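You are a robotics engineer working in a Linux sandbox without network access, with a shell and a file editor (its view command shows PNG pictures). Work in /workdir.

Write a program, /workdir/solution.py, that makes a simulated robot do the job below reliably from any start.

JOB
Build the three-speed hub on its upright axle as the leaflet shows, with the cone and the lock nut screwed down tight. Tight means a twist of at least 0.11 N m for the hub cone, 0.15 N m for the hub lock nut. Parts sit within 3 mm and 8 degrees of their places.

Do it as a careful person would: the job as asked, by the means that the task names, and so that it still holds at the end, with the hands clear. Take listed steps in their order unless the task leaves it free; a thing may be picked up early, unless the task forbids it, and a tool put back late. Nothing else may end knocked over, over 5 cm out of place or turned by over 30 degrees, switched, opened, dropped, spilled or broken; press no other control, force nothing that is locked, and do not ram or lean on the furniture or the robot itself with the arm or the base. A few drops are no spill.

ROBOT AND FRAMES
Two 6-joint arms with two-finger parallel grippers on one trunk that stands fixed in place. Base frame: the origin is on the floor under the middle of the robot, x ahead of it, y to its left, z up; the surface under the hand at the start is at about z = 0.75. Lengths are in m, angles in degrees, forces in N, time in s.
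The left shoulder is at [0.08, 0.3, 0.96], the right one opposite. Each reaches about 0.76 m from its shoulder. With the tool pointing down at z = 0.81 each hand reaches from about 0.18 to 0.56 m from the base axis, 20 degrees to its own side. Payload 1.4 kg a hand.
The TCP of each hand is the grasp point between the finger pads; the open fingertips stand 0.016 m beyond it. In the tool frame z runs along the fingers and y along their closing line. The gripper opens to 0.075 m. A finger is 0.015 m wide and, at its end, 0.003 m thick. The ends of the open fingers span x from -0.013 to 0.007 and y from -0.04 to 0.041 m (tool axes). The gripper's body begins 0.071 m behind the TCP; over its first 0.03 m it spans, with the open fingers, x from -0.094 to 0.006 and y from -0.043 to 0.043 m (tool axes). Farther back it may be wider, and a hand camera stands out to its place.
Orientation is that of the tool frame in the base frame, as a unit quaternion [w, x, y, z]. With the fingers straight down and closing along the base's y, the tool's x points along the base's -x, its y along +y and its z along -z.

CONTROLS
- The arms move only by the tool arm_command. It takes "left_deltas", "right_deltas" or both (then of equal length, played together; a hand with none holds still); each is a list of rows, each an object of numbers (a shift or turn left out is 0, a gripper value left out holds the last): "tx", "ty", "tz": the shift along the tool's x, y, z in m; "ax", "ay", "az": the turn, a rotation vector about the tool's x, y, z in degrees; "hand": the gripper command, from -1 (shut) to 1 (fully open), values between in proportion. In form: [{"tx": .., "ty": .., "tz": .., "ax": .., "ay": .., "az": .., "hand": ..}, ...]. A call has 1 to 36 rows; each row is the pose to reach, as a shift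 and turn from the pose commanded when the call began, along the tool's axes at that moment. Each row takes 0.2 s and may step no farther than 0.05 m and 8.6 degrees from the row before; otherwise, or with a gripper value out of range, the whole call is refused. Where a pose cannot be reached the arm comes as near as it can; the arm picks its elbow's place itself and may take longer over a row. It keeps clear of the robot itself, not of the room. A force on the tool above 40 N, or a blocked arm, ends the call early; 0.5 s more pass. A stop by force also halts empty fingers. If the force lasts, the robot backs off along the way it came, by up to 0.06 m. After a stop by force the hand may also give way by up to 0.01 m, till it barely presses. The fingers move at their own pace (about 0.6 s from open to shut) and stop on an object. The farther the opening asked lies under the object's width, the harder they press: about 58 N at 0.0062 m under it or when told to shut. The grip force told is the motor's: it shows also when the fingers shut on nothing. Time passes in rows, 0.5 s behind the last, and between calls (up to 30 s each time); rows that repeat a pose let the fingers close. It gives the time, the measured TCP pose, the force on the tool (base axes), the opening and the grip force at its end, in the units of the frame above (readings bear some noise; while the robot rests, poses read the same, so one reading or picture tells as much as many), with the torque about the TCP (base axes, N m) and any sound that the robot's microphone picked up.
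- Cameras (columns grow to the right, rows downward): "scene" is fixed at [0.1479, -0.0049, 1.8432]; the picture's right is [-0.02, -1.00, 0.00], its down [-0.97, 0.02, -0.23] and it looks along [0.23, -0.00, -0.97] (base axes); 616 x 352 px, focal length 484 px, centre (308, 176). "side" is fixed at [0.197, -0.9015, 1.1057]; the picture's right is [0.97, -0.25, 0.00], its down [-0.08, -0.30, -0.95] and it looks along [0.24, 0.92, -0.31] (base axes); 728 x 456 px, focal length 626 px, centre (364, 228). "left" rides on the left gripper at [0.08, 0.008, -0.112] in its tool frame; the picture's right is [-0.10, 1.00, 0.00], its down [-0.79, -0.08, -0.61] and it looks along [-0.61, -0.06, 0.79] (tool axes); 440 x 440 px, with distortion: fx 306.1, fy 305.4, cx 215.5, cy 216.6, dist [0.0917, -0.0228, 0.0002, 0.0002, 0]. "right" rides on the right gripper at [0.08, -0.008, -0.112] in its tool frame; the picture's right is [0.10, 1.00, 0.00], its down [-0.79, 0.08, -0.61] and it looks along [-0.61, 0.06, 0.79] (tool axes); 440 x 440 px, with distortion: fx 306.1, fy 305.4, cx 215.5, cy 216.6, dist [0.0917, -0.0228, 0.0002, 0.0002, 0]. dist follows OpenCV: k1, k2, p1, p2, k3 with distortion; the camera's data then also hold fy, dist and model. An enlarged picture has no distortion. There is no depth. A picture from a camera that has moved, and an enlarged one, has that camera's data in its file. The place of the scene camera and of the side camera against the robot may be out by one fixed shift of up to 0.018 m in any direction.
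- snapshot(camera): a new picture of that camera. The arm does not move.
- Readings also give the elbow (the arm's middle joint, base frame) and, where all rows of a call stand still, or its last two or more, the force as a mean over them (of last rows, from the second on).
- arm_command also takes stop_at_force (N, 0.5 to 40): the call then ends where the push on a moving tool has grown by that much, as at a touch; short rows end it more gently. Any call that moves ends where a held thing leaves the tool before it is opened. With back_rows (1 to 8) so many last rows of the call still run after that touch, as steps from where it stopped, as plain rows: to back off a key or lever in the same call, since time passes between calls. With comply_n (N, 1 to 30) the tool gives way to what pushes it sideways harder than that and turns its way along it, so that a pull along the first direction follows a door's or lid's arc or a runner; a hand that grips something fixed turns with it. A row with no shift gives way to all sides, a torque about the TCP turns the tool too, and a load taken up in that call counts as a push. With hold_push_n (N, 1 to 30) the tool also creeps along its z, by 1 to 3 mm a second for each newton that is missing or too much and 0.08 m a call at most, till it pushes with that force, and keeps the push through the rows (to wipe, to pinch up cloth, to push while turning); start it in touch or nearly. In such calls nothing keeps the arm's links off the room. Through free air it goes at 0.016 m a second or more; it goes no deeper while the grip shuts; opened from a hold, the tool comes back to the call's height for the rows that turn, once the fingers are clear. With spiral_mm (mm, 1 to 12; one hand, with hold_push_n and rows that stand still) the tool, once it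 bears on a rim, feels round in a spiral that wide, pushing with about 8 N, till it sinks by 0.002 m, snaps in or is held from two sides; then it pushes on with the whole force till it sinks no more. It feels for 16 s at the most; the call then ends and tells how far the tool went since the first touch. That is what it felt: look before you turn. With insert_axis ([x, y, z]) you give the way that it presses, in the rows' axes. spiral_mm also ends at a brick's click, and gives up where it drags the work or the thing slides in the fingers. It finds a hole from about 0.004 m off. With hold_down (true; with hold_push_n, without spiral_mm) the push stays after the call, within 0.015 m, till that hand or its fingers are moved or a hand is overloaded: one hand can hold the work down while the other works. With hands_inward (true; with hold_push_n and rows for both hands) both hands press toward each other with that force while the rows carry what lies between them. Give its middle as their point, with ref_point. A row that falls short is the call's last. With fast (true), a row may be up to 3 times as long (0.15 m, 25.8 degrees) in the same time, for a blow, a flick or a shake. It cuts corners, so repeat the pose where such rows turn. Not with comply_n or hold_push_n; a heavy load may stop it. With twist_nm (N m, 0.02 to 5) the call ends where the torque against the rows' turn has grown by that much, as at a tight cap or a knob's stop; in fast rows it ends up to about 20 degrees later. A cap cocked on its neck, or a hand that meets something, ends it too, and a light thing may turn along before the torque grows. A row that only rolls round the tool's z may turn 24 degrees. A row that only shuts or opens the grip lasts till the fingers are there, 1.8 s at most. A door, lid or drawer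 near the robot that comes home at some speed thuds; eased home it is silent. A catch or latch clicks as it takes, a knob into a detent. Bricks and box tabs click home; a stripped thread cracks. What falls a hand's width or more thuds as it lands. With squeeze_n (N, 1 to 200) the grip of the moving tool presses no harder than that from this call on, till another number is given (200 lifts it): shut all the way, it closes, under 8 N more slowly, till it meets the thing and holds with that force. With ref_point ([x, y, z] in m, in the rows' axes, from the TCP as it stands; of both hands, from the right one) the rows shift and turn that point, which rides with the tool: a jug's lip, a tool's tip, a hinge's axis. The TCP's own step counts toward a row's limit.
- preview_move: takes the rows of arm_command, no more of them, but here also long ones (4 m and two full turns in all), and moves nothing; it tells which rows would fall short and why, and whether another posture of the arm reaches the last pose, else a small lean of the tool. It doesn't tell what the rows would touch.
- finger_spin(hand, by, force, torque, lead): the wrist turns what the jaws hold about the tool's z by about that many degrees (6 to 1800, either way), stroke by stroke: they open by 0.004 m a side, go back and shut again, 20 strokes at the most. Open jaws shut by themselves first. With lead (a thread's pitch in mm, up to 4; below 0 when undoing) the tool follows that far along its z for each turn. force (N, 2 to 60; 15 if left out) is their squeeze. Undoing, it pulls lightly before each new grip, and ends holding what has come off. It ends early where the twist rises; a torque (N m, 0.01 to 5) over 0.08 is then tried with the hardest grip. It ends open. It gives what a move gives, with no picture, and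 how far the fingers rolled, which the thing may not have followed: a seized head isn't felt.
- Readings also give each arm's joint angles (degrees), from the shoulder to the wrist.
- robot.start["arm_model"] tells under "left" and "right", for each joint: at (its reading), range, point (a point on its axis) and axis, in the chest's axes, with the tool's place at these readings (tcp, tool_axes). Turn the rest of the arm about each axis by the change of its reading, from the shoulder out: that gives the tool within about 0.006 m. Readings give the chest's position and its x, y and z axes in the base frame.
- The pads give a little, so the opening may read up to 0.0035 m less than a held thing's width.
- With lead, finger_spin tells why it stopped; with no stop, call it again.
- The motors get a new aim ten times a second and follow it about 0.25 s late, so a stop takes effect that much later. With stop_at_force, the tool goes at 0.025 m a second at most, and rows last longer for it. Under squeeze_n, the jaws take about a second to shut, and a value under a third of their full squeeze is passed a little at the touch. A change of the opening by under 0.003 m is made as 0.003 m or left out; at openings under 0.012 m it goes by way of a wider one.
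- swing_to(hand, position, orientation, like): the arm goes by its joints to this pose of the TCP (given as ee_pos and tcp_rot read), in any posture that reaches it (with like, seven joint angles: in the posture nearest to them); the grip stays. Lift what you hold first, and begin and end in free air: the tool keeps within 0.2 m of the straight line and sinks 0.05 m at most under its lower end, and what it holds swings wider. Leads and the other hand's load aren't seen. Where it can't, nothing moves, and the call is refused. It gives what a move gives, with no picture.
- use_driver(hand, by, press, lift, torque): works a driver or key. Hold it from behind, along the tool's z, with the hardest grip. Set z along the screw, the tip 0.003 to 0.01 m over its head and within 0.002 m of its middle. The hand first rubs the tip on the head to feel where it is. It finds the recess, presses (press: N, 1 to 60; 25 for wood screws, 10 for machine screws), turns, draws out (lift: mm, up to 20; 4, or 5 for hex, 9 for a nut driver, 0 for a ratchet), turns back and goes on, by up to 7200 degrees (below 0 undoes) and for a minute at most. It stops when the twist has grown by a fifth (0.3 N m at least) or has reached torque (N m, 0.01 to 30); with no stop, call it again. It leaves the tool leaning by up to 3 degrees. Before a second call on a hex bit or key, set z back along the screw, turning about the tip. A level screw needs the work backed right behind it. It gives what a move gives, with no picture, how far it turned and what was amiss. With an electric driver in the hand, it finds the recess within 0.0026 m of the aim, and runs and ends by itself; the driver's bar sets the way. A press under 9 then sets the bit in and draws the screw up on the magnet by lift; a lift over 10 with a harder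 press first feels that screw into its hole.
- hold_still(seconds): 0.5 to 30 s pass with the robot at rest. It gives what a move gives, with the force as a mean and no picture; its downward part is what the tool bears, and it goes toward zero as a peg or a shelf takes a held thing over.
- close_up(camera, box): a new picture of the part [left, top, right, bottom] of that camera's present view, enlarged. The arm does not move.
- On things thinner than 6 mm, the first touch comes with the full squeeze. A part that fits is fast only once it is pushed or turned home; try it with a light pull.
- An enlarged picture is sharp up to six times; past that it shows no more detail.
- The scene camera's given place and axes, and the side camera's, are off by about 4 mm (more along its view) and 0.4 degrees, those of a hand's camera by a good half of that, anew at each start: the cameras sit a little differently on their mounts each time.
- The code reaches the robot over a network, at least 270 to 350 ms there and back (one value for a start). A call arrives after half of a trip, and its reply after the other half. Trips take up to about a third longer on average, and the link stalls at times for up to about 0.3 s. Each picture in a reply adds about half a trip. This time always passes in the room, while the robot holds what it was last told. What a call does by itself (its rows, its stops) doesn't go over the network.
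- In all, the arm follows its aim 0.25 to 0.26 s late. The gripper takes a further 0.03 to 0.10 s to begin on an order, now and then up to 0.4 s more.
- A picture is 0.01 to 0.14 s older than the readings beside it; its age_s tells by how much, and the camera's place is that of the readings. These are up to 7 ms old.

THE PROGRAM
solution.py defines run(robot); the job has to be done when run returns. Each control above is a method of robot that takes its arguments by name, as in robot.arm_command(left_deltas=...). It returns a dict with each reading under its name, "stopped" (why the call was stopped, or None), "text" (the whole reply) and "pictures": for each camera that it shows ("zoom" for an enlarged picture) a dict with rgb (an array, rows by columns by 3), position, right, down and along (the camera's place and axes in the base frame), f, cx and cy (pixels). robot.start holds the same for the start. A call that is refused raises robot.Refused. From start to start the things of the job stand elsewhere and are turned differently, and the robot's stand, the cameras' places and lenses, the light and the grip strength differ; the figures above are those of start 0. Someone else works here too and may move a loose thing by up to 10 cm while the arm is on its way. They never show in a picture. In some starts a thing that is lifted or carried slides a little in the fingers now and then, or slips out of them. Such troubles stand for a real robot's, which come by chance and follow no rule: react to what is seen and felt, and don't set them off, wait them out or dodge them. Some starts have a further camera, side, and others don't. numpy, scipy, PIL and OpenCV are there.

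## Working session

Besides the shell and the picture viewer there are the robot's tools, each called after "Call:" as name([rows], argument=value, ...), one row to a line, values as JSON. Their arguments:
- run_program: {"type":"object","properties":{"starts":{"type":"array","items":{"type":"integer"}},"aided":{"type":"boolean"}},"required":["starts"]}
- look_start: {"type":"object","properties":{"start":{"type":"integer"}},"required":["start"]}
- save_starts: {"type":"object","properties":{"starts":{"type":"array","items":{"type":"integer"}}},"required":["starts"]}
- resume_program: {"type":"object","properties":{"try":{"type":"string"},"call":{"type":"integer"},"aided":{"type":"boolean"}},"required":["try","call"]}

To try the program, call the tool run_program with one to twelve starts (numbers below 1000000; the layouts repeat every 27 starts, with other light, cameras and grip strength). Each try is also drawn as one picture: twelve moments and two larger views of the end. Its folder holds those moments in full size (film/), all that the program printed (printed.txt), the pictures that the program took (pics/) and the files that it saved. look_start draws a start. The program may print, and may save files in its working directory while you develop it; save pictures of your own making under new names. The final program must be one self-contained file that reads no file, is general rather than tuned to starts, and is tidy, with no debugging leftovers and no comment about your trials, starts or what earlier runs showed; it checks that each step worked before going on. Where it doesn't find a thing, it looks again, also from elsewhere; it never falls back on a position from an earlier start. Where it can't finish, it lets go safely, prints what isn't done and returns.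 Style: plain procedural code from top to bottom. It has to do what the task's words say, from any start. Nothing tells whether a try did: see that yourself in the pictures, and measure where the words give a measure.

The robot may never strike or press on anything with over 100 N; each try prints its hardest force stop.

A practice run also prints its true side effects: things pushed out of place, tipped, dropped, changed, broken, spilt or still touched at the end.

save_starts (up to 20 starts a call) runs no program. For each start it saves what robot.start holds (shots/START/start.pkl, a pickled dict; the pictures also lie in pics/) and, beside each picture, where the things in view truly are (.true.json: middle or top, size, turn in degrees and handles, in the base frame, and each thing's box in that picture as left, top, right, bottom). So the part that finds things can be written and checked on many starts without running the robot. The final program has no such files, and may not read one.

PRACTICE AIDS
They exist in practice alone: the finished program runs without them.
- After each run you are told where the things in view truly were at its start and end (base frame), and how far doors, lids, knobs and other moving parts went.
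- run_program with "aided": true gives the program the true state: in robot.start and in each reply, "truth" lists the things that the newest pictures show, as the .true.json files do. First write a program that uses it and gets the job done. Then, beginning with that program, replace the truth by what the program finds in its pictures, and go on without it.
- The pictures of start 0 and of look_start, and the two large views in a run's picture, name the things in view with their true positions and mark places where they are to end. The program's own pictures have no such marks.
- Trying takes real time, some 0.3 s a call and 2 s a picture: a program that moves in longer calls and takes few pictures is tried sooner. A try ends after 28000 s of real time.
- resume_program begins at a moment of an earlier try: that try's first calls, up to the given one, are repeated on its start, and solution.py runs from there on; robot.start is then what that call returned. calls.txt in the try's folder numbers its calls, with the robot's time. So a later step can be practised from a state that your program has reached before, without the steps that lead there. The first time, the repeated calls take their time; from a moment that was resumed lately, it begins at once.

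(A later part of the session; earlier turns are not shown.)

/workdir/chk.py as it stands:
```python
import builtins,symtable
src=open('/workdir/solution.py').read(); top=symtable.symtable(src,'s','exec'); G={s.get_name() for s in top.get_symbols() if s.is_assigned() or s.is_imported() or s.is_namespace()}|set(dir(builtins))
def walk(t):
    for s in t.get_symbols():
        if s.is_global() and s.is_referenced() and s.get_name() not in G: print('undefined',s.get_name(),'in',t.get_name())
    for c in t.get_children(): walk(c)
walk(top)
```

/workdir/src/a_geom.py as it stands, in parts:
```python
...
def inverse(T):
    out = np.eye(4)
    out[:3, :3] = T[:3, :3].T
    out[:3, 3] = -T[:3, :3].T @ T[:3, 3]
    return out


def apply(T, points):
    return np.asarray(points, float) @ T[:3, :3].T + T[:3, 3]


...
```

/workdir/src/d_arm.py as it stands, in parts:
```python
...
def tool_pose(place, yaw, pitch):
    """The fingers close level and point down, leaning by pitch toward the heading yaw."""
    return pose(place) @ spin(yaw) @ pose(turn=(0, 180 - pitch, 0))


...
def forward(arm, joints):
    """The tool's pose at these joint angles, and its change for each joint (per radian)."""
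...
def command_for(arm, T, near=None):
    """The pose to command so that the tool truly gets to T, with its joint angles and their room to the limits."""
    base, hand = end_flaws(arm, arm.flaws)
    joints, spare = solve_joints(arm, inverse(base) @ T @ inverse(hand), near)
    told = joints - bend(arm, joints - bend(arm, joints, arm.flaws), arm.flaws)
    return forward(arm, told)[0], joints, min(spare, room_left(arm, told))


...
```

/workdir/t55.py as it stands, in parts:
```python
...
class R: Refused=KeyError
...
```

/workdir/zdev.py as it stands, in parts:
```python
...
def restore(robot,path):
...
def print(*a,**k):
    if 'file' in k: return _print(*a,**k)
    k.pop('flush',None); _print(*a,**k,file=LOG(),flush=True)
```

View /workdir/m.png

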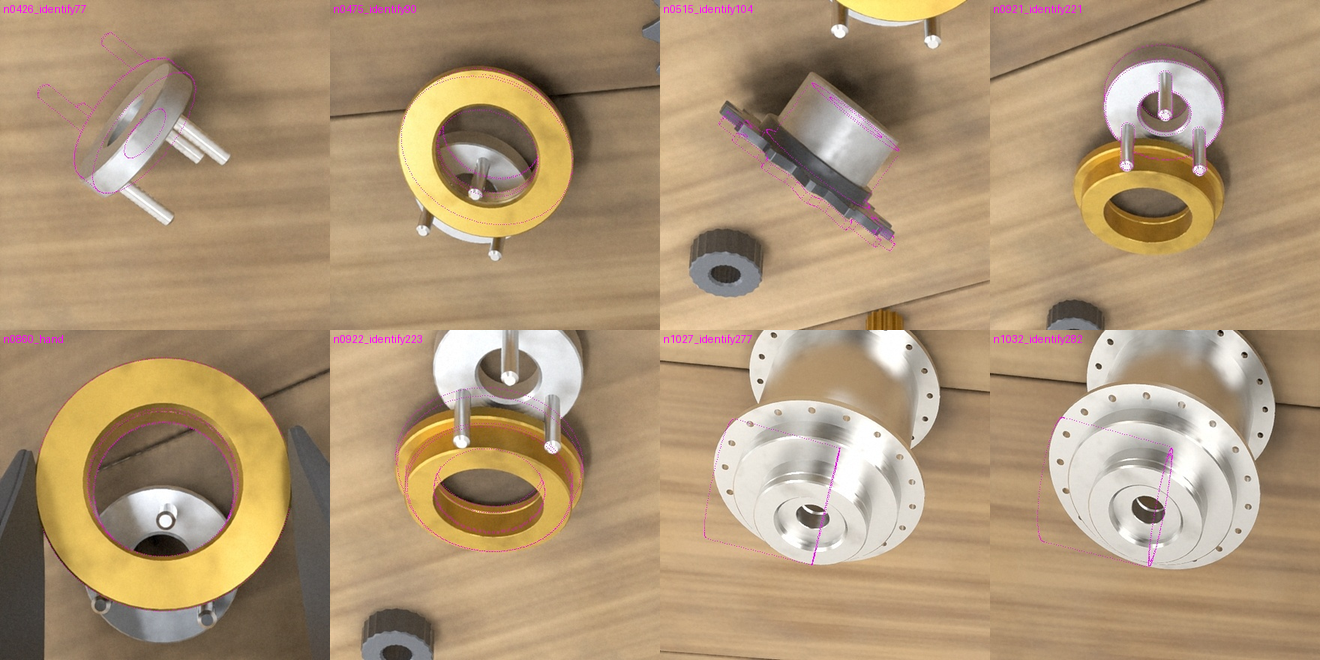

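```bash
cd /workdir; cat > t86.py <<'E'
exec(open('t76.py').read().split("if __name__")[0])
job=restore(R(),'runs/045_start324/cp_0.pkl'); arm=job.arms[0]
def pts(arm,joints):
    turns = Rotation.from_rotvec(arm.axes * (joints - arm.rest)[:, None], degrees=True).as_matrix()
    R_, t, axes, points = np.eye(3), np.zeros(3), [], []
    for turn, axis, point in zip(turns, arm.axes, arm.points):
        axes.append(R_ @ axis); points.append(R_ @ point + t); R_ = R_ @ turn; t = points[-1] - R_ @ point
    return np.array(points),np.array(axes)
for yaw,p in ((-32,-39),(24,-39),(24,0),(24,50),(90,50)):
    T=tool_pose((300,-191,779),yaw,p); c,j,s=command_for(arm,T); P,A=pts(arm,j); T=forward(arm,j)[0]
    print(yaw,p,j.round(),'\n  ',apply(inverse(T),P[2:]).round().tolist(),(A[3:]@T[:3,:3]).round(1).tolist(),P[3].round())
E
python3 t86.py; sed -n 1,400p runs/050_start324/log.txt | grep -n "TIP pawl" ; awk '$1>=547 && $1<=566' runs/050_start324/log.txt | cut -c1-120 | grep "^5" | head -5; ls runs/050_start324/film
```

```text
-32 -39 [ 6. 52. 98. 63. 67. 30.] 
   [[194.0, -79.0, -286.0], [-29.0, 25.0, -234.0], [-78.0, 20.0, -166.0], [-44.0, -0.0, -131.0]] [[0.5, 0.8, 0.4], [0.9, -0.5, -0.0], [0.0, -0.0, 1.0]] [ 460. -261.  939.]
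24 -39 [24. 61. 80. 79. 89. -0.] 
   [[208.0, 2.0, -230.0], [-44.0, 1.0, -240.0], [-83.0, -0.0, -166.0], [-44.0, -0.0, -131.0]] [[-0.0, 1.0, 0.0], [1.0, 0.0, -0.0], [0.0, -0.0, 1.0]] [ 471. -113.  936.]
24 0 [ 24.  25. 124.  31.  89.   0.] 
   [[135.0, 3.0, -418.0], [-44.0, 1.0, -240.0], [-83.0, 0.0, -166.0], [-44.0, -0.0, -131.0]] [[0.0, 1.0, 0.0], [1.0, -0.0, -0.0], [0.0, -0.0, 1.0]] [ 342. -172. 1020.]
24 50 [ 25.  11. 174. -55.  90.   1.] 
   [[-210.0, 3.0, -430.0], [-44.0, -0.0, -240.0], [-83.0, 1.0, -166.0], [-44.0, -0.0, -131.0]] [[0.0, 1.0, -0.0], [1.0, -0.0, -0.0], [0.0, -0.0, 1.0]] [ 157. -255.  970.]
90 50 [  2.  19. 144.  15.  40. -87.] 
   [[-263.0, 136.0, -354.0], [-101.0, 3.0, -214.0], [-46.0, -40.0, -166.0], [-44.0, -0.0, -131.0]] [[-0.6, 0.0, 0.8], [0.1, 1.0, -0.0], [0.0, -0.0, 1.0]] [ 296. -291.  994.]
185:== TIP pawl plate 1 525
547 835 hand right pawl plate 0.72 [0.34 0.3 0.53 0.2 -0.26 -0.15]
557 853 lower 14.47 [-0.5 0.3 48.6 1.3] [-0.2 0.2 44.5 0.1] [-0.2 0.3 40.6 0.3] [-0.3 0. 35.8 0.2] [-0.3 -0.1 30.4 0.7] 
00_164s.png
01_205s.png
02_262s.png
03_312s.png
04_390s.png
05_488s.png
06_609s.png
07_751s.png
08_934s.png
09_1092s.png
10_1343s.png
11_1612s.png
```

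```bash
cd /workdir; grep -l "blocked" runs/0[2-4]*/log.txt | head -20; grep -h "blocked" runs/0[2-4]*/log.txt | cut -c1-150 | head
```

```text
runs/030_start13/log.txt
runs/030_start16/log.txt
   [call 955 arm_command] stopped=stopped in row 4 (right hand): the arm was blocked; the commanded pose is now the measured one []
   [call 456 arm_command] stopped=stopped in row 7 (left hand): the arm was blocked; the commanded pose is now the measured one []
```

```bash
cd /workdir && ls && wc -l src/*.py && cat mk.sh && cat x8.py && cat sm.sh && cat fin.py
```

```text
chk.py
dev.py
e1.py
e2.py
e3.py
e4.py
e5.py
e6.py
ed.py
fin.py
final.py
lay.py
lg.sh
lib0.py
log.txt
m.png
m2.png
mk.sh
mont.py
p1.py
p2.py
pics
runs
sh.sh
shapes0.py
shots
sm.sh
solution.py
src
src_025
src_027
src_030
src_032
src_034
src_040
src_041
src_045
st.py
start0
t1.py
t10.py
t11.py
t12.py
t13.py
t14.py
t15.py
t16.py
t17.py
t18.py
t19.py
t2.py
t20.py
t21.py
t22.py
t23.py
t24.py
t25.py
t26.py
t27.py
t28.py
t29.py
t3.py
t30.py
t31.py
t32.py
t33.py
t34.py
t35.py
t36.py
t37.py
t4.py
t40.py
t41.py
t42.py
t43.py
t44.py
t45.py
t5.py
t50.py
t51.py
t52.py
t53.py
t54.py
t55.py
t56.py
t57.py
t58.py
t59.py
t6.py
t60.py
t61.py
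t62.py
t63.py
t64.py
t65.py
t66.py
t67.py
t68.py
t69.py
t7.py
t70.py
t71.py
t72.py
t73.py
t74.py
t75.py
t76.py
t77.py
t78.py
t79.py
t8.py
t80.py
t81.py
t82.py
t83.py
t84.py
t85.py
t86.py
t9.py
tidy1.py
tmp
x1.py
x10.py
x11.py
x12.py
x13.py
x14.py
x15.py
x2.py
x3.py
x4.py
x5.py
x6.py
x7.py
x8.py
x9.py
zdev.py
   223 src/a_geom.py
   101 src/b_parts.py
   211 src/c_vision.py
   239 src/d_arm.py
   131 src/e_room.py
   105 src/f_survey.py
   311 src/g_search.py
   297 src/h_plan.py
   579 src/i_handle.py
   279 src/k_main.py
  2476 total
#!/bin/bash
cd /workdir; for f in src/*.py "$@"; do cat $f; echo; echo; done > solution.py
python3 chk.py
RESUME=None; LAST=18
final_run=run
def run(robot):
    cv2.setNumThreads(1)
    robot=Tap(robot); NOTE['robot']=robot; t0=time.time()
    try:
        if RESUME:
            job=restore(robot,'/workdir/runs/%s/cp_%d.pkl'%RESUME)
            for n,k in list(enumerate(ORDER))[RESUME[1]:LAST]:
                if not build(job,k): print('FAILED',n,k.name); break
                checkpoint(job,str(n+1))
            clear_hands(job)
        else:
            del ORDER[LAST:]; final_run(robot)
    except Exception: print(traceback.format_exc()[-1200:])
    print('calls',robot.n,'wall',round(time.time()-t0),'in calls',round(robot.wall),'cpu',round(time.process_time()))
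#!/bin/bash
# summary of a run
for d in /workdir/runs/$1_start*; do echo "== ${d##*/} $(grep -c CHECKPOINT $d/log.txt)cp $(grep -o "STAND.*" $d/log.txt|cut -c7-22) wig $(grep -c wiggle $d/log.txt) $(tail -1 $d/log.txt)"
awk '/CHECKPOINT/{cp=$2} /^[0-9]+ /{n=$1} /MISSING \[\] 18/{next} /torque grew/{next} /Trouble|Not done|RESCUE|RELAY|HUNG|FAILED|MISSING|Error|\[call|ASIDE/{print "  cp" cp " c" n " " $0}' $d/log.txt | cut -c1-${2:-130} | awk '{k=$0; sub(/^ *cp[0-9]* c[0-9]* /,"",k); if(k==p){r++} else {if(r)print "     x" r; r=0; print}; p=k} END{if(r)print "     x" r}' | head -${3:-14}; done
import glob,re,ast,sys
src='\n\n'.join(open(f).read().strip('\n')+'\n' for f in sorted(glob.glob('/workdir/src/*.py')))
src=re.sub(r'^ *note\(.*\n','',src,flags=re.M)
src=re.sub(r'\n{4,}','\n\n\n',src)
out=sys.argv[1] if len(sys.argv)>1 else '/workdir/final.py'
open(out,'w').write(src)
tree=ast.parse(src)
loads=[n.id for n in ast.walk(tree) if isinstance(n,ast.Name) and isinstance(n.ctx,ast.Load)]
attrs={n.attr for n in ast.walk(tree) if isinstance(n,ast.Attribute) and isinstance(n.ctx,ast.Load)}
for n in tree.body:
    names=[n.name] if isinstance(n,(ast.FunctionDef,ast.ClassDef)) else [t.id for x in n.targets for t in ast.walk(x) if isinstance(t,ast.Name)] if isinstance(n,ast.Assign) else [a.asname or a.name for a in n.names] if isinstance(n,(ast.Import,ast.ImportFrom)) else []
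    for k in names:
        if k not in loads and k!='run': print('unused global',k)
    if isinstance(n,ast.FunctionDef):
        L={m.id for m in ast.walk(n) if isinstance(m,ast.Name) and isinstance(m.ctx,ast.Load)}
        S={m.id for m in ast.walk(n) if isinstance(m,ast.Name) and isinstance(m.ctx,ast.Store)}|{a.arg for m in ast.walk(n) if isinstance(m,ast.arguments) for a in m.args}
        for k in S-L-{'_'}: print('unused local',k,'in',n.name)
for n in ast.walk(tree):
    if isinstance(n,ast.Call) and getattr(n.func,'id','')=='SimpleNamespace':
        for k in n.keywords:
            if k.arg and k.arg not in attrs: print('unused field',k.arg)
print(len(src.split('\n')),'lines; longest',max(map(len,src.split('\n'))), 'note' in loads)
```

```bash
cd /workdir && cat src/h_plan.py
```

```text
# ---------------------------------------------------------------- choosing how to hold a part

FINGER_GAP = 4.0
SWING_GAP = 7.5
OVER_BASE = 5.4  # the height at which the fingertips pass over the stand's base plate
CROSSING = 150.0  # how far a hand may reach into the other's half
PITCHES = (0, 10, 20, 25, 30, 35, 40, 45, 50)
# The least and the best lean of the hand, where it takes more than usual to keep it off the axle.
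LEANS = {LARGE_CAGE.name: (35, 45), DRIVER.name: (35, 45), BALL_RING.name: (50, 50), SPRING.name: (30, 43), CLUTCH.name: (30, 40),
         CARRIER.name: (25, 36), PLANET.name: (35, 40), GEAR_RING.name: (25, 32)}
TIP, SUN = (AXLE_TIP, 1.6), (SUN_TOP, 0.9)
# For each kind: the heights of its underside at which it has to be lined up, each with the millimetres allowed.
GATES = {LARGE_CAGE.name: (TIP, SUN), DRIVER.name: (TIP, SUN), BALL_RING.name: ((AXLE_TIP, 4), (54.4, 0.45)),
         SPRING.name: (TIP, SUN), CLUTCH.name: (TIP, SUN), CARRIER.name: (TIP, SUN), PLANET.name: ((99, 0.5),),
         GEAR_RING.name: ((AXLE_TIP, 4), (92, 0.7)), PLATE.name: (TIP, (99, 0.5)), PAWL.name: ((109, 0.5),),
         SHELL.name: ((AXLE_TIP, 4), (109, 1.5), (92, 0.7)), SMALL_CAGE.name: ((AXLE_TIP, 0.7),),
         CONE.name: ((AXLE_TIP, 0.6),), SPACER.name: ((AXLE_TIP, 0.7),), NUT.name: ((AXLE_TIP, 0.6),)}
# For each kind: the height of its underside when it is home.
SEATS = {LARGE_CAGE.name: 28.3, DRIVER.name: 29.6, BALL_RING.name: 38.4, SPRING.name: 54.7, CLUTCH.name: 63.4, CARRIER.name: 72,
         PLANET.name: 79.7, GEAR_RING.name: 49.4, PLATE.name: 91.8, PAWL.name: 99.7, SHELL.name: 42.5, SMALL_CAGE.name: 121.7,
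         CONE.name: 130, SPACER.name: 140.2, NUT.name: 148.2}
# Parts that fit closely round another part.
GUIDES = {BALL_RING.name: DRIVER, GEAR_RING.name: CARRIER, SHELL.name: GEAR_RING}
# The twists in N m at which screwing stops: well above tight, well below what harms the thread.
TWISTS = {CONE.name: 0.2, NUT.name: 0.26}
# Parts that go onto pins: the kind that carries the pins, and the seats in its frame.
PINNED = {PLANET.name: (CARRIER, PLANET_PINS), PAWL.name: (PLATE, [T @ spin(8) for T in PAWL_PINS]),
          PLATE.name: (CARRIER, [spin(angle) @ pose((0, 0, 20)) for angle in (0, 120, 240)])}


def fitted(job, kind):
    return [part for part in job.parts if part.kind is kind and part.fitted]


def lying(job, kind):
    return [part for part in job.parts if part.kind is kind and not part.fitted]


def above_seat(part):
    return part.pose[2, 3] - TABLE - SEATS[part.kind.name]


def free_pins(job, kind):
    """The part whose pins take this kind, and the free seats on it."""
    if kind.name not in PINNED:
        return None, []
    base, seats = PINNED[kind.name]
    return fitted(job, base)[0], [seat for seat in seats if not any(part.seat is seat for part in fitted(job, kind))]


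def width_of(kind, grip):
    return 8.0 if kind is PAWL and abs(wrap(grip, 180)) < 45 else kind.width


def hold_of(kind, grip, pitch, lowest=0.0):
    """The tool's pose in a part's frame: the pads' lowest corner at the foot of the band, the part amid the pads."""
    low, high = max(kind.band[0], lowest), kind.band[1]
    slope, rise = np.tan(np.radians(pitch)), 13 * np.sin(np.radians(pitch))
    level = min(5, (high - low) / 2 + 1) + min(0, rise)
    front = level / slope if level < rise else 13 * np.cos(np.radians(pitch)) + (level - rise) * np.tan(np.radians(30 - pitch))
    back = level / slope if level < 0 else -level * slope
    T = tool_pose((0, 0, 0), grip, pitch)
    foot = (kind.middle, 0, low - min(0, rise))
    return pose(foot - toward(grip) * (front + back) / 2 - apply(T, (6, 0, 15))) @ T


def line_of_sight(arm):
    eye = arm.stated_mount[:3, 3]
    return convex(np.r_[box(*[(-3, 3)] * 3) + eye, box(*[(-5, 5)] * 3) + 0.3 * eye + (0, 0, 6)])


def failed_pick(arm, at, pitch):
    """What job.tried holds for each time that a hand failed to take a part from about there."""
    return arm.side, pitch, *np.round(at[:2, 3] / 30)


def best_grips(job, arm, part, at, pitch, grips, most=1, gap=FINGER_GAP, lowest=0.0):
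    """The grips by which the arm can take a part that lies at a pose, the most natural first, with their costs.

    The fingers come down with that gap to the part, no lower than lowest, and need about as much room on their outside.
    """
    if arm.outward * at[1, 3] < -CROSSING or job.tried.count(failed_pick(arm, at, pitch)) >= 2:
        return []
    points = obstacles(job, arm, part, parking_pose(other_arm(job, arm)))
    points = points[(np.linalg.norm(points[:, :2] - at[:2, 3], axis=1) < 230) & (points[:, 2] > TABLE + lowest - 0.3)]
    turns = {grip: abs(wrap(heading(at[:, 0]) + grip - bearing(arm, at[:3, 3]))) for grip in grips}
    found, sight = [], line_of_sight(arm)
    for grip in sorted((grip for grip in grips if turns[grip] < 115), key=turns.get):
        if len(found) >= most and turns[grip] / 40 > sorted(found)[most - 1][0]:
            break
        T = at @ hold_of(part.kind, grip, pitch, lowest)
        solids = gripper_solids(width_of(part.kind, grip) + 2 * gap)
        room = clearance(job, T, (sight,), points, floor=False) + 2
        for height in (0, 15, 40, 80):
            room = min(room, clearance(job, raised(T, height), solids, points, floor=False)) if room > gap - 1.5 else room
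        near_trunk = min(distance_to(TRUNK[0], apply(T, solid.corners)).min() for solid in solids) < 25
        if room > gap - 1.5 and reaches(arm, T) and reaches(arm, raised(T, 45)) and not (near_trunk and meets_body(arm, T)):
            found.append((turns[grip] / 40 + max(0, 10 - room) / 3 + stretch(arm, T) / 9, grip))
    return sorted(found)[:most]


def over_seat(job, kind, yaw, grip, height):
    """A part's pose at a height over its seat, when the hand holds it by grip and heads along yaw. Pins are on the near side."""
    T = spin(yaw - grip)
    if kind is PAWL:
        T = T @ inverse(PINNED[kind.name][1][0])
        T = pose(-T[:3, 3]) @ spin(yaw - grip)
    if kind is PLANET:
        T = pose(-np.hypot(*PLANET_PINS[0][:2, 3]) * toward(yaw)) @ T
    return pose((*job.stand[:2, 3], TABLE + height - T[2, 3])) @ T


def base_turn(job, kind, yaw, grip):
    """The least turn of the pins' bearer that brings a free seat under a part brought along yaw, and that seat."""
    base, seats = free_pins(job, kind)
    T = inverse(job.stand) @ over_seat(job, kind, yaw, grip, 0)
    places = [inverse(job.stand) @ base.pose @ seat for seat in seats]
    pointer = 3 if kind is PLANET else 0
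    turns = [wrap(heading(T[:, pointer]) - heading(place[:, pointer])) for place in places]
    best = int(np.argmin(np.abs(turns)))
    return turns[best], seats[best]


def turning_cost(job, kind, yaw, grip):
    """The cost of turning the pins' bearer for a part. For the plate it can't be turned: the gear ring covers it by then."""
    turn = abs(base_turn(job, kind, yaw, grip)[0]) if kind.name in PINNED else 0
    return 0 if turn <= 6 else np.inf if kind is PLATE else 1.5 + turn / 120


def over_hub(job, T, within=45):
    return np.linalg.norm(T[:2, 3] - job.stand[:2, 3]) < within


def off_hub(job, points):
    return points[np.linalg.norm(points[:, :2] - job.stand[:2, 3], axis=1) > 40]


def best_berths(job, arm, kind, pitch):
    """The headings along which the arm can bring a part to its seat, the best watched first, with their costs."""
    watcher, gates = other_arm(job, arm), GATES[kind.name]
    points, solids = off_hub(job, obstacles(job, arm, None, watcher.post)), gripper_solids(kind.width + 2 * FINGER_GAP)
    heights = gates[0][0] + 14, max(gates[-1][0] - 5, SEATS[kind.name])
    natural, found = bearing(arm, job.stand[:3, 3]), []
    for yaw in natural + np.arange(-50, 51, 10):
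        poses = [over_seat(job, kind, yaw, 90, height) @ hold_of(kind, 90, pitch) for height in heights]
        if all(reaches(arm, T) for T in poses) and min(clearance(job, T, solids, points) for T in poses) > 3:
            crossing = abs(yaw - yaw_of(watcher.post))
            found.append((abs(crossing - 55) / 20 + abs(yaw - natural) / 40 + stretch(arm, poses[0]) / 7, yaw))
    return sorted(found)


def choose_way(job, part, at, berths, gap=FINGER_GAP):
    """The cheapest way to take a part from a pose straight to its seat, or None."""
    kind, ways = part.kind, []
    lowest, liked = LEANS.get(kind.name, (20, 30))
    for arm in job.arms:
        for pitch in sorted((pitch for pitch in PITCHES if pitch >= lowest), key=lambda pitch: abs(pitch - liked)):
            if (arm.side, pitch) not in berths:
                berths[arm.side, pitch] = best_berths(job, arm, kind, pitch)
            least = abs(pitch - liked) / 8 + extent(arm, at[:3, 3]) / 400 + 0.7 * job.tried.count((arm.side, pitch))
            if not berths[arm.side, pitch] or any(way.cost < least + berths[arm.side, pitch][0][0] for way in ways):
                continue
            grips = [90] if kind is PAWL else kind.grips
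            ends = {grip: min((cost + turning_cost(job, kind, yaw, grip), yaw) for cost, yaw in berths[arm.side, pitch])
                    for grip in grips}
            grips = [grip for grip in grips if ends[grip][0] < np.inf]
            for cost, grip in best_grips(job, arm, part, at, pitch, grips, 6 if kind is PLATE else 1, gap):
                ways.append(SimpleNamespace(cost=least + cost + ends[grip][0], arm=arm, pitch=pitch, grip=grip, gap=gap,
                                            lowest=0.0, yaw=ends[grip][1]))
    return min(ways, key=lambda way: way.cost, default=None)


def awkward(kind):
    """The cost above which a part is rather moved to a better place first."""
    return 8 if kind.name in PINNED else 6


def free_spots(job, part, width=240, most=10):
    """Places on the table to put a part down between two grips, the roomiest and nearest to the robot's middle first."""
    points = obstacles(job, job.arms[0], part, pose((0, 0, 3000)))[:, :2]
    spots = [np.array([x, y]) for x in range(300, 481, 20) for y in job.stand[1, 3] + np.arange(-width, width + 1, 20)]
    rooms = [np.linalg.norm(points - spot, axis=1).min() - part.kind.radius for spot in spots]
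    costs = [np.hypot(spot[0] - 380, spot[1]) / 5 - min(room, 70) for spot, room in zip(spots, rooms)]
    chosen = []
    for k in np.argsort(costs, kind="stable"):
        if rooms[k] > 25 and tuple(spots[k]) not in job.tried and all(np.linalg.norm(spots[k] - other) > 55 for other in chosen):
            chosen.append(spots[k])
    return chosen[:most]


def picks(job, part, gap, lowest=0.0):
    """The ways in which a hand can take a part from the table, wherever it is to go."""
    most = 2 if part.kind is PAWL else 1
    for pitch, arm in product(PITCHES + (-10, -20, -25, -30), job.arms):
        least = abs(pitch) / 10 if lowest else abs(pitch - 20) / 15
        least += extent(arm, part.pose[:3, 3]) / 400 + 2 * job.tried.count((arm.side, pitch))
        for cost, grip in best_grips(job, arm, part, part.pose, pitch, part.kind.grips, most, gap, lowest):
            yield SimpleNamespace(cost=least + cost, arm=arm, pitch=pitch, grip=grip, gap=gap, lowest=lowest)


def choose_relay(job, part, berths, gap, limit):
    """A way to put a part down where it can be taken anew for its seat at a cost under the limit, or None."""
    kind, best = part.kind, None
    options = sorted(picks(job, part, gap), key=lambda pick: pick.cost)[:8]
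    for spot in free_spots(job, part):
        rated = set()
        for pick in options:
            for turn in (0, 30, -30, 60, -60, 90, -90):
                yaw = round((bearing(pick.arm, spot) + turn - pick.grip) / 15) * 15
                at, key = pose((*spot, TABLE), (0, 0, yaw)) @ pose((-kind.middle, 0, 0)), yaw % 360 if kind is PAWL else 0
                if key not in rated and best_grips(job, pick.arm, part, at, pick.pitch, [pick.grip]):
                    rated.add(key)
                    way = choose_way(job, part, at, berths, FINGER_GAP + 1.5)
                    if way and way.cost < limit:
                        best, limit = SimpleNamespace(**vars(pick), at=at, spot=tuple(spot)), way.cost
                        if limit < awkward(kind) - 2:
                            return best
    return best


def hemmed_in(job, part):
    """Tells whether a part lies so near the stand that the hub, as it will be when the part is due, keeps the fingers from it."""
    due = ORDER.index(part.kind)
    hub = [SimpleNamespace(kind=kind, pose=raised(job.stand, SEATS[kind.name])) for kind in ORDER[:due]]
    then = SimpleNamespace(**{**vars(job), "parts": hub + [other for other in job.parts if ORDER.index(other.kind) >= due]})
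    return over_hub(job, part.pose, 130) and not any(picks(then, part, 2.5))


def choose_rescue(job, part):
    """The best way to take a part away from the stand, if need be with a finger over its base plate; or None."""
    styles = ((0, FINGER_GAP, 0), (1, 2.5, 0), (2, FINGER_GAP, OVER_BASE),
              (2.5, 2.5, OVER_BASE), (3, 1.5, 0), (5, 1.5, OVER_BASE))
    options = [(pick.cost + cost, pick) for cost, gap, lowest in styles for pick in picks(job, part, gap, lowest)]
    return min(options, key=lambda option: option[0])[1] if options else None


def lean_after(kind, hold, pitch):
    """How far from upright a tipped part will be that is taken by a hold and brought to another pitch of the hand."""
    lean = lean_of(tool_pose((0, 0, 0), 0, pitch) @ inverse(hold) @ kind.shape[0]["frame"])
    return min(lean, 180 - lean) if kind.proper in REVERSIBLE else lean


def turnover_spot(job, part, way):
    """The tool's pose for setting a part down at the pitch way.end, with room to roll it on; or None."""
    arm, solids = way.arm, gripper_solids(part.kind.width + 2 * FINGER_GAP)
    points, roll = obstacles(job, arm, part, parking_pose(other_arm(job, arm))), 30 * way.roll
    for spot, turn in product(free_spots(job, part, 380, 40), (0, 30, -30, 60, -60, 90, -90)):
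        at = tool_pose((*spot, TABLE + 15), bearing(arm, spot) + turn, way.end)
        poses = [pose(ahead * toward(yaw_of(at)) + up * UP) @ at for ahead, up in ((0, 0), (roll, 0), (0, 60))]
        if arm.outward * spot[1] > -CROSSING and all(clearance(job, T, solids, points, floor=False) > 6 for T in poses):
            if all(reaches(arm, T) for T in poses):
                return at
    return None


def choose_turnover(job, part):
    """How to take a tipped part, to what pitch to bring the hand, which way to roll the part then if at all, and where."""
    kind, ways = part.kind, []
    for gap, arm, pitch in product((FINGER_GAP, 2), job.arms, (-35, -30, -20, -10, 0, 30, 40, 50)):
        for cost, grip in best_grips(job, arm, part, part.pose, pitch, kind.grips, 2, gap):
            hold = hold_of(kind, grip, pitch)
            for end in (50, 40, -20, -30, -35):
                lean = lean_after(kind, hold, end)
                if lean < lean_after(kind, hold, pitch) - 55:
                    ways.append(SimpleNamespace(cost=cost + max(lean, 15) / 8 - gap + job.tried.count((arm.side, pitch)), arm=arm,
                                                pitch=pitch, grip=grip, gap=gap, lowest=0.0, end=end,
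                                                roll=np.sign(pitch - end) * (lean > 35)))
    for way in sorted(ways, key=lambda way: way.cost)[:20]:
        way.at = turnover_spot(job, part, way)
        if way.at is not None:
            return way
    raise Lost(part, "lies where no hand can stand it up")


def swing_range(job, arm, part, pitch):
    """The widest run of headings along which the arm can hold a part that sits on the axle, with the other arm parked."""
    points, solids = obstacles(job, arm, part, parking_pose(other_arm(job, arm))), gripper_solids(part.kind.width + 2 * SWING_GAP)
    points = np.r_[off_hub(job, points), apply(job.stand, studs(AXLE[-1:]))]
    natural, ends = bearing(arm, part.pose[:3, 3]), []
    for sense in (-1, 1):
        angle = 0
        while abs(angle) <= 75:
            T = pose(part.pose[:3, 3]) @ hold_of(part.kind, natural + angle, pitch)
            if not reaches(arm, T, 5) or stretch(arm, T) > 17 or clearance(job, T, solids, points) < 4:
                break
            angle += 5 * sense
        ends.append(natural + angle - 5 * sense)
    return ends


def choose_swing(job, part, least=30):
    """The arm, the pitch and the headings for turning a part on the axle."""
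    options = [(arm, pitch, *swing_range(job, arm, part, pitch)) for arm in job.arms for pitch in (25, 30, 35, 40, 45)]
    arm, pitch, low, high = max(options, key=lambda option: min(option[3] - option[2], 130) - option[1] / 2)
    if high - low < least:
        raise Trouble(f"no arm can turn the {part.kind.name}")
    return SimpleNamespace(arm=arm, pitch=pitch, low=low, high=high)
```

```bash
cd /workdir && cat src/k_main.py src/e_room.py
```

```text
# ---------------------------------------------------------------- the steps of the job

def seat_held_part(job, arm, gates):
    """Lowers the held part onto the hub and lets it go there."""
    part = arm.held
    bring_home(job, arm, gates)
    let_go(arm)
    part.fitted = True
    if part.kind.name not in TWISTS:
        part.pose = raised(part.pose, -above_seat(part))


def fit_part(job, part, way):
    """Takes a part from the table to its seat."""
    kind, arm, watcher = part.kind, way.arm, other_arm(job, way.arm)
    note("WAY", kind.name, arm.side, way.pitch, way.grip, way.gap, way.yaw, way.cost)
    base, seat, yaw = free_pins(job, kind)[0], None, way.yaw
    if base is not None:
        watch(job, watcher)
        look_at_hub(job, watcher, base, 0, 10)
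        turn = base_turn(job, kind, yaw, way.grip)[0]
        if abs(turn) > 12 and kind is PLATE:
            raise Trouble("the planet carrier has turned")
        if abs(turn) > 6 and kind is not PLATE:
            turn_on_axle(job, base, turn)
        turn, seat = base_turn(job, kind, yaw, way.grip)
        yaw -= turn
    part.base, part.seat, part.way = base, seat, SimpleNamespace(arm=arm, pitch=way.pitch, low=yaw, high=yaw)
    take(job, part, way)
    short = pose(-12 * toward(yaw) * (kind in (PLANET, PAWL)))
    travel(job, arm, short @ over_seat(job, kind, yaw, way.grip, GATES[kind.name][0][0] + 12) @ inverse(arm.grip))
    watch(job, watcher)
    look_in_hand(job, arm)
    seat_held_part(job, arm, GATES[kind.name])


def rescue(job):
    """Moves a part away from the stand that the growing hub would shut in. Tells whether it has moved one."""
    stuck = [part for part in job.parts if not part.fitted and hemmed_in(job, part)]
    for part in stuck:
        if job.tried.count("rescue") < 4 and (pick := choose_rescue(job, part)):
            note("RESCUE", part.kind.name, pick.arm.side, pick.pitch, pick.grip, pick.gap, pick.lowest)
            job.tried.append("rescue")
            take(job, part, pick)
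            set_aside(job, pick.arm)
            park(job, pick.arm)
            return True
    if stuck and "second look" not in job.tried:
        job.tried.append("second look")
        raise Lost(stuck[0], "lies too near the stand")
    return False


def fetch(job, kind):
    """Brings a part of this kind to the hub or, if no hand can do that well in one go, to a better place on the table."""
    if kind in missing(job) and not lying(job, kind) and job.tried.count("search") < 2:
        job.tried.append("search")
        search(job)
    if tipped := [part for part in job.parts if part.kind.proper]:
        return stand_up(job, tipped[0])
    if rescue(job):
        return
    wanted = ORDER.count(kind) - len(fitted(job, kind))
    parts, berths = sorted(lying(job, kind), key=lambda part: -part.score)[:wanted], {}
    if not parts:
        raise Trouble(f"no {kind.name} is to be seen")
    if any(distance_to(TRUNK[0], part.pose[None, :3, 3]) < 90 for part in parts):
        for arm in job.arms:
            park(job, arm)
    for gap in (FINGER_GAP, 2.5, 1.5):
        ways = [(way, part) for part in parts if (way := choose_way(job, part, part.pose, berths, gap))]
        way, nearest = min(ways, key=lambda option: option[0].cost, default=(None, None))
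        cost = np.inf if way is None else way.cost - 2 * job.tried.count("relay")
        for part in parts if cost > awkward(kind) else ():
            if relay := choose_relay(job, part, berths, gap, cost - 2.5):
                note("RELAY", kind.name, relay.arm.side, relay.pitch, relay.grip, gap, relay.at[:2, 3], cost)
                job.tried += ["relay", relay.spot]
                take(job, part, relay)
                put_down(job, relay.arm, relay.at)
                return park(job, relay.arm)
        if way is not None:
            return fit_part(job, nearest, way)
    raise Lost(parts[0], "lies where no hand can take it")


def find_on_hub(job, part):
    """Measures with both cameras how high a part sits on its axle or pin. Tells whether it is there at all."""
    arms = sorted(job.arms, key=at_post)
    for arm in arms:
        watch(job, arm)
    if part.kind in (PLANET, PAWL):
        look_at_hub(job, arms[-1], part.base, 0, 25)
    if max(look_at_hub(job, arm, part, rise, twist) for arm, rise, twist in zip(arms[::-1], (9, 3), (25, 5))) > 0.5:
        return True
    half = (GATES[part.kind.name][0][0] + 2 - SEATS[part.kind.name]) / 2
    for arm in arms:
        part.pose = raised(part.pose, half - above_seat(part))
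        if look_at_hub(job, arm, part, half + 1.5, 0 if part.kind.period < 60 else 15) > 0.5:
            return True
    if part.kind is PAWL:
        part.pose = raised(part.pose, 1.5 - above_seat(part))
        return any(look_at_hub(job, arm, part, 1.5, 180) > 0.5 for arm in arms)
    return False


def askew(part):
    """Tells whether a pawl has swung out from between its stops."""
    return part.kind is PAWL and abs(wrap(heading(part.pose[:, 0]) - heading((part.base.pose @ part.seat)[:, 0]))) > 12


def reseat(job, part):
    """Takes hold of a part that hangs above its seat and brings it down. One that sits askew or keeps hanging is taken off."""
    kind = part.kind
    way = part.way if kind in (PLANET, PAWL) else choose_swing(job, part, 0)
    arm, yaws = way.arm, wrap(heading(part.pose[:, 0]) + np.array(kind.grips))
    yaw = yaws[np.abs(wrap(yaws - (way.low + way.high) / 2)).argmin()]
    straddle(job, way, part, yaw)
    grip_on_axle(arm, part, yaw, way.pitch, 200)
    arm.held, arm.grip, part.fitted = part, inverse(arm.bias @ tool_now(arm)) @ part.pose, False
    arm.hold = inverse(arm.grip)
    job.tried.append("reseat")
    if askew(part) or job.tried.count("reseat") % 3 == 0:
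        raise Trouble(f"the {kind.name} has to come off again")
    watch(job, other_arm(job, arm))
    seat_held_part(job, arm, [gate for gate in GATES[kind.name] if gate[0] < held_height(arm) + 3])


def secure(job, part):
    """Checks a part that has been put on the hub, and works it home if need be. Tells whether it is done."""
    if not find_on_hub(job, part):
        raise Lost(part, "is not on the hub")
    threaded = part.kind.name in TWISTS
    if threaded and above_seat(part) < 8:
        screw_down(job, part)
        if find_on_hub(job, part) and above_seat(part) < 1.2:
            return True
        raise Trouble(f"the {part.kind.name} is tight short of its seat")
    if above_seat(part) < 1.6 and not askew(part):
        return True
    note("HUNG", part.kind.name, above_seat(part))
    reseat(job, part)
    return False


def set_aside(job, arm):
    """Lifts the held part clear and sets it down on a free spot of the table."""
    part, hold = arm.held, arm.hold
    rise = AXLE_TIP + 10 if over_hub(job, held_pose(arm)) else 20
    if held_height(arm) < rise:
        ease(arm)
        move(arm, raised(arm.aim, rise - held_height(arm) + 8), step=8)
    for spot in free_spots(job, part):
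        at = pose((*spot, TABLE), (0, 0, bearing(arm, spot) - yaw_of(hold))) @ pose((-part.kind.middle, 0, 0))
        if best_grips(job, arm, part, at, pitch_of(hold), [round(yaw_of(hold)) % 360]):
            make_room(job, arm, raised(at, 25) @ hold)
            if plan_route(job, arm, arm.aim, raised(at, 25) @ hold):
                return put_down(job, arm, at)
    raise Trouble(f"there is no room to put the {part.kind.name} down")


def back_off(job, arm):
    """Moves the tool a little way up, outward or back, wherever that gives it more room."""
    solids, points = riding_solids(arm), obstacles(job, arm)
    for shift in ((0, 0, 30), (0, 50 * arm.outward, 10), (-40, 0, 10)):
        start = arm.aim
        gaps = [clearance(job, pose(np.multiply(shift, share)) @ start, solids, points) for share in np.linspace(0, 1, 6)]
        if reaches(arm, pose(shift) @ start, 1) and min(gaps) > min(gaps[0], 6) - 1.5:
            move(arm, pose(shift) @ start, step=8, settle=0)


def free_hand(job, arm):
    """Empties a hand without dropping anything, and parks it."""
    if arm.held:
        set_aside(job, arm)
    elif arm.opening == 0 and arm.width > 3:
        ease(arm)
        set_fingers(arm, arm.width + 2 * FINGER_GAP)
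    if arm.aim[2, 3] < TABLE + AXLE_TIP + 20 and reaches(arm, raised(arm.aim, 25), 1):
        move(arm, raised(arm.aim, 25), step=8, settle=0)
    park(job, arm)


def free_hands(job):
    """Frees both hands, the lower one first; one that is hemmed in backs off and waits for the other."""
    waiting = sorted(job.arms, key=lambda arm: arm.aim[2, 3])
    for _ in range(6):
        arm = waiting.pop(0)
        try:
            free_hand(job, arm)
        except Lost:
            raise
        except Trouble:
            back_off(job, arm)
            waiting.append(arm)
        if not waiting:
            return
    raise Trouble("the hands can't get clear")


def look_again(job, part):
    """Looks for a part that got lost: on the hub if it was lost over it, then on the table round there."""
    place = middle_of(part)
    if place[2] > TABLE + 25 and over_hub(job, part.pose, 100) and not part.kind.proper:
        part.pose, part.fitted = job.stand if part.base is None else part.base.pose @ part.seat, True
        part.pose = raised(part.pose, -above_seat(part))
        job.parts.append(part)
        if find_on_hub(job, part):
            return
        job.parts.pop()
    search(job, place)
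    search(job)


def build(job, kind):
    """Does one step of the leaflet, setting right what goes wrong on the way. Tells whether it got done."""
    before, job.tried = len(fitted(job, kind)), []
    lost, upset = None, False
    for _ in range(14):
        try:
            if upset:
                free_hands(job)
                upset = False
            if lost is not None:
                part, lost = lost, None
                look_again(job, part)
            if len(fitted(job, kind)) == before:
                fetch(job, kind)
            elif secure(job, part := next(part for part in fitted(job, kind) if not part.done)):
                part.done = True
                return True
        except Trouble as trouble:
            print(f"Trouble: {trouble}.")
            upset = True
            if isinstance(trouble, Lost):
                lost = trouble.part
                job.parts = [part for part in job.parts if part is not lost]
    return False


def survey(job):
    """Learns the arms' errors, and finds the stand, the table's edges, the leaflet and the parts."""
    calibrate(job)
    for arm in job.arms:
        arm.lookouts = lookouts(arm)
    search(job, mapping=True)
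    for arm in job.arms:
        arm.post = find_post(job, arm)
    note("MISSING", [kind.name for kind in missing(job)], len(job.parts), "STAND", job.stand[:2, 3])


def clear_hands(job):
    """Leaves both hands empty and parked. A part that can't be carried off is set down where it is."""
    for _ in range(3):
        try:
            return free_hands(job)
        except Trouble as trouble:
            print(f"Trouble: {trouble}.")
        for arm in job.arms:
            if arm.held:
                with suppress(Trouble):
                    lower(arm, -3, 10)
                    let_go(arm)


def run(robot):
    cv2.setNumThreads(1)
    job = SimpleNamespace(arms=[make_arm(robot, side) for side in ("right", "left")], parts=[], stand=None, sightings=[],
                          tried=[], fixed_points=np.zeros((0, 3)), table=np.zeros((2, 2)), leaflet=(), walls=walls())
    steps = list(ORDER)
    try:
        survey(job)
        note("checkpoint", job, 0)
        while steps and build(job, steps[0]):
            steps.pop(0)
            note("checkpoint", job, len(ORDER) - len(steps))
    except (Trouble, robot.Refused) as trouble:
        print(f"Trouble: {trouble}.")
    clear_hands(job)
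    print("Not done: " + ", ".join(kind.name for kind in steps) + "." if steps else "The hub is built and screwed tight.")
# ---------------------------------------------------------------- keeping clear of things

TABLE = 750.0
TRUNK = (convex(box((-400, 174), (-700, 700), (0, 862))), *(convex(prism(62, 860, 1020) + (70, y, 0)) for y in (300, -300)))
FINGER_STEPS = [(16, -7, 2.8), (-12, -24, 7.5), (-40, -42, 19), (-62, -94, 26), (-71, -94, 26)]  # z, front x, thickness


def gripper_solids(width, grown=0.0):
    """The fingers, body, wrist and camera as convex solids in the tool's frame."""
    return solids_at(round(width * 2) / 4, grown)


@cache
def solids_at(half, grown):
    solids = []
    for sign in (1, -1):
        levels = [box((front - grown, 6 + grown), sign * np.array([half - grown, half + thick + grown]), [z + grown])
                  for z, front, thick in FINGER_STEPS]
        solids += [np.r_[lower, upper] for lower, upper in zip(levels, levels[1:])]
    wide = max(45, half + 26)
    solids += [box((-94, 8), (-wide, wide), (-80, -63)), box((-94, 8), (-46, 46), (-101, -68)),
               box((-100, -10), (-42, 42), (-275, -101))]
    if not grown:
        solids += [box((-10, 80), (-14, 14), (-137, -114)),
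                   apply(pose((80, 0, -112), (0, -37.5, 0)), box((-14, 14), (-25, 25), (-24, 3)))]
    return tuple(convex(corners) for corners in solids)


def walls(left=400, back=2000):
    """The robot's trunk, and what may stand to the left of the table and behind it."""
    return *TRUNK, convex(box((-400, 3000), (left, 3000), (0, 2000))), convex(box((back, 3000), (-3000, 3000), (0, 2000)))


def obstacles(job, arm, without=None, other_at=None):
    """Points on all that the arm has to keep clear of."""
    points = [job.fixed_points]
    points += [apply(part.pose, part.kind.studs) for part in job.parts if part is not arm.held and part is not without]
    other = other_arm(job, arm)
    for solid in gripper_solids(other.width):
        halfway = (solid.corners[:, None] + solid.corners[None])[np.triu_indices(len(solid.corners))] / 2
        points.append(apply(other.aim if other_at is None else other_at, halfway))
    return np.concatenate(points)


def other_arm(job, arm):
    return job.arms[1] if arm is job.arms[0] else job.arms[0]


def clearance(job, T, solids, points, floor=True):
    """About how far solids that ride on the tool at pose T stay from the points, the walls and the table."""
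    local = apply(inverse(T), points)
    local = local[np.linalg.norm(local - (-10, 0, -90), axis=1) < 240]
    corners = apply(T, np.concatenate([solid.corners for solid in solids]))
    gaps = [distance_to(solid, local).min() for solid in solids if len(local)]
    gaps += [distance_to(wall, corners).min() for wall in job.walls + job.leaflet]
    return min(gaps + [corners[:, 2].min() - TABLE if floor else 50.0])


def riding_solids(arm):
    """The gripper and its load, as they hang from the pose that the tool is aimed at."""
    if arm.held is None:
        return gripper_solids(max(arm.width, arm.opening))
    kind, hang = arm.held.kind, inverse(arm.aim) @ tool_now(arm)
    load = apply(arm.grip, prism(kind.radius, 0, kind.height) + (kind.middle, 0, 0))
    return tuple(convex(apply(hang, corners)) for corners in [load] + [solid.corners for solid in gripper_solids(arm.width)])


def lifted(arm, T, height, within):
    """T raised to a height and drawn in toward the arm's base as far as needed."""
    out = pose((0, 0, max(0, height - T[2, 3]))) @ T
    inward = pose(-10 * toward(bearing(arm, T[:3, 3])))
    while extent(arm, out[:3, 3]) > 150 and (extent(arm, out[:3, 3]) > within or not reaches(arm, out, 3)):
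        out = inward @ out
    return out


def plan_route(job, arm, start, goal):
    """Corner poses of the lowest way to the goal that is in reach and clear, or None. A tight end may get a sidestep."""
    solids, points = riding_solids(arm), obstacles(job, arm)
    ends = [(T, clearance(job, T, solids, points)) for T in (start, goal)]
    lowest = min(start[2, 3], goal[2, 3])
    heights = [lowest] + [z for z in (830, 870, 910, 950, 990, 1030) if z > lowest + 5]

    def is_clear(corners, margin, widening):
        joints = None
        for T in (T for A, B in zip(corners, corners[1:]) for T in between(arm, A, B, 10, 4)):
            needed = min([margin] + [gap - 1.5 + np.linalg.norm((T - end)[:3, 3] * widening) for end, gap in ends])
            _, joints, spare = command_for(arm, T, joints)
            if spare < 0.5 or clearance(job, T, solids, points) < needed:
                return False
        return True

    steps = [pose(70 * toward(arm.outward * angle) + 20 * UP) for angle in (90, 65, 115, -90, -65, -115, 40, 180)]
    doors = [(step @ start, goal) if ends[0][1] < ends[1][1] else (start, step @ goal) for step in steps]
    for first, last in [(start, goal)] + doors:
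        for room in ((14, (0.2, 0.2, 0.02)), (6, (0.12, 0.12, 0.004))):
            if is_clear([start, first], *room) and is_clear([last, goal], *room):
                for within, height in product((1000, 330), heights):
                    corners = [first, lifted(arm, first, height, within), lifted(arm, last, height, within), last]
                    if is_clear(corners, *room):
                        return [start, *corners, goal]
    return None


def travel(job, arm, goal, settle=2):
    """Takes the tool to a pose through free air, aiming higher by as much as its load pulls it down."""
    if arm.adrift or np.linalg.norm(difference(tool_now(arm), arm.aim)[:3]) > 6:
        note("adrift", arm.side, arm.adrift, difference(tool_now(arm), arm.aim))
        regain_command(arm)
    if arm.held:
        sags = np.arange(arm.aim[2, 3] - tool_now(arm)[2, 3], 0, -3)
        goal = next((raised(goal, sag) for sag in sags if reaches(arm, raised(goal, sag), 1.5)), goal)
    corners = plan_route(job, arm, arm.aim, goal)
    if corners is None:
        raise Trouble(f"the {arm.side} arm has no clear way")
    rows = []
    for A, B in zip(corners, corners[1:]):
        if np.abs(difference(A, B)).max() > 0.5:
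            rows += between(arm, A, B, 25 if arm.held else 35, 7.5) + [B]
    if not follow(arm, rows + [goal] * settle):
        raise Trouble(f"the {arm.side} arm was stopped on its way: {arm.reply['stopped']}")


def parking_pose(arm):
    return tool_pose(arm.points[0] * (1, 1, 0) + (270, 0, 980), 0, 15)


def park(job, arm):
    if np.abs(difference(arm.aim, parking_pose(arm))).max() > 3:
        travel(job, arm, parking_pose(arm), settle=1)
        regain_command(arm)
```

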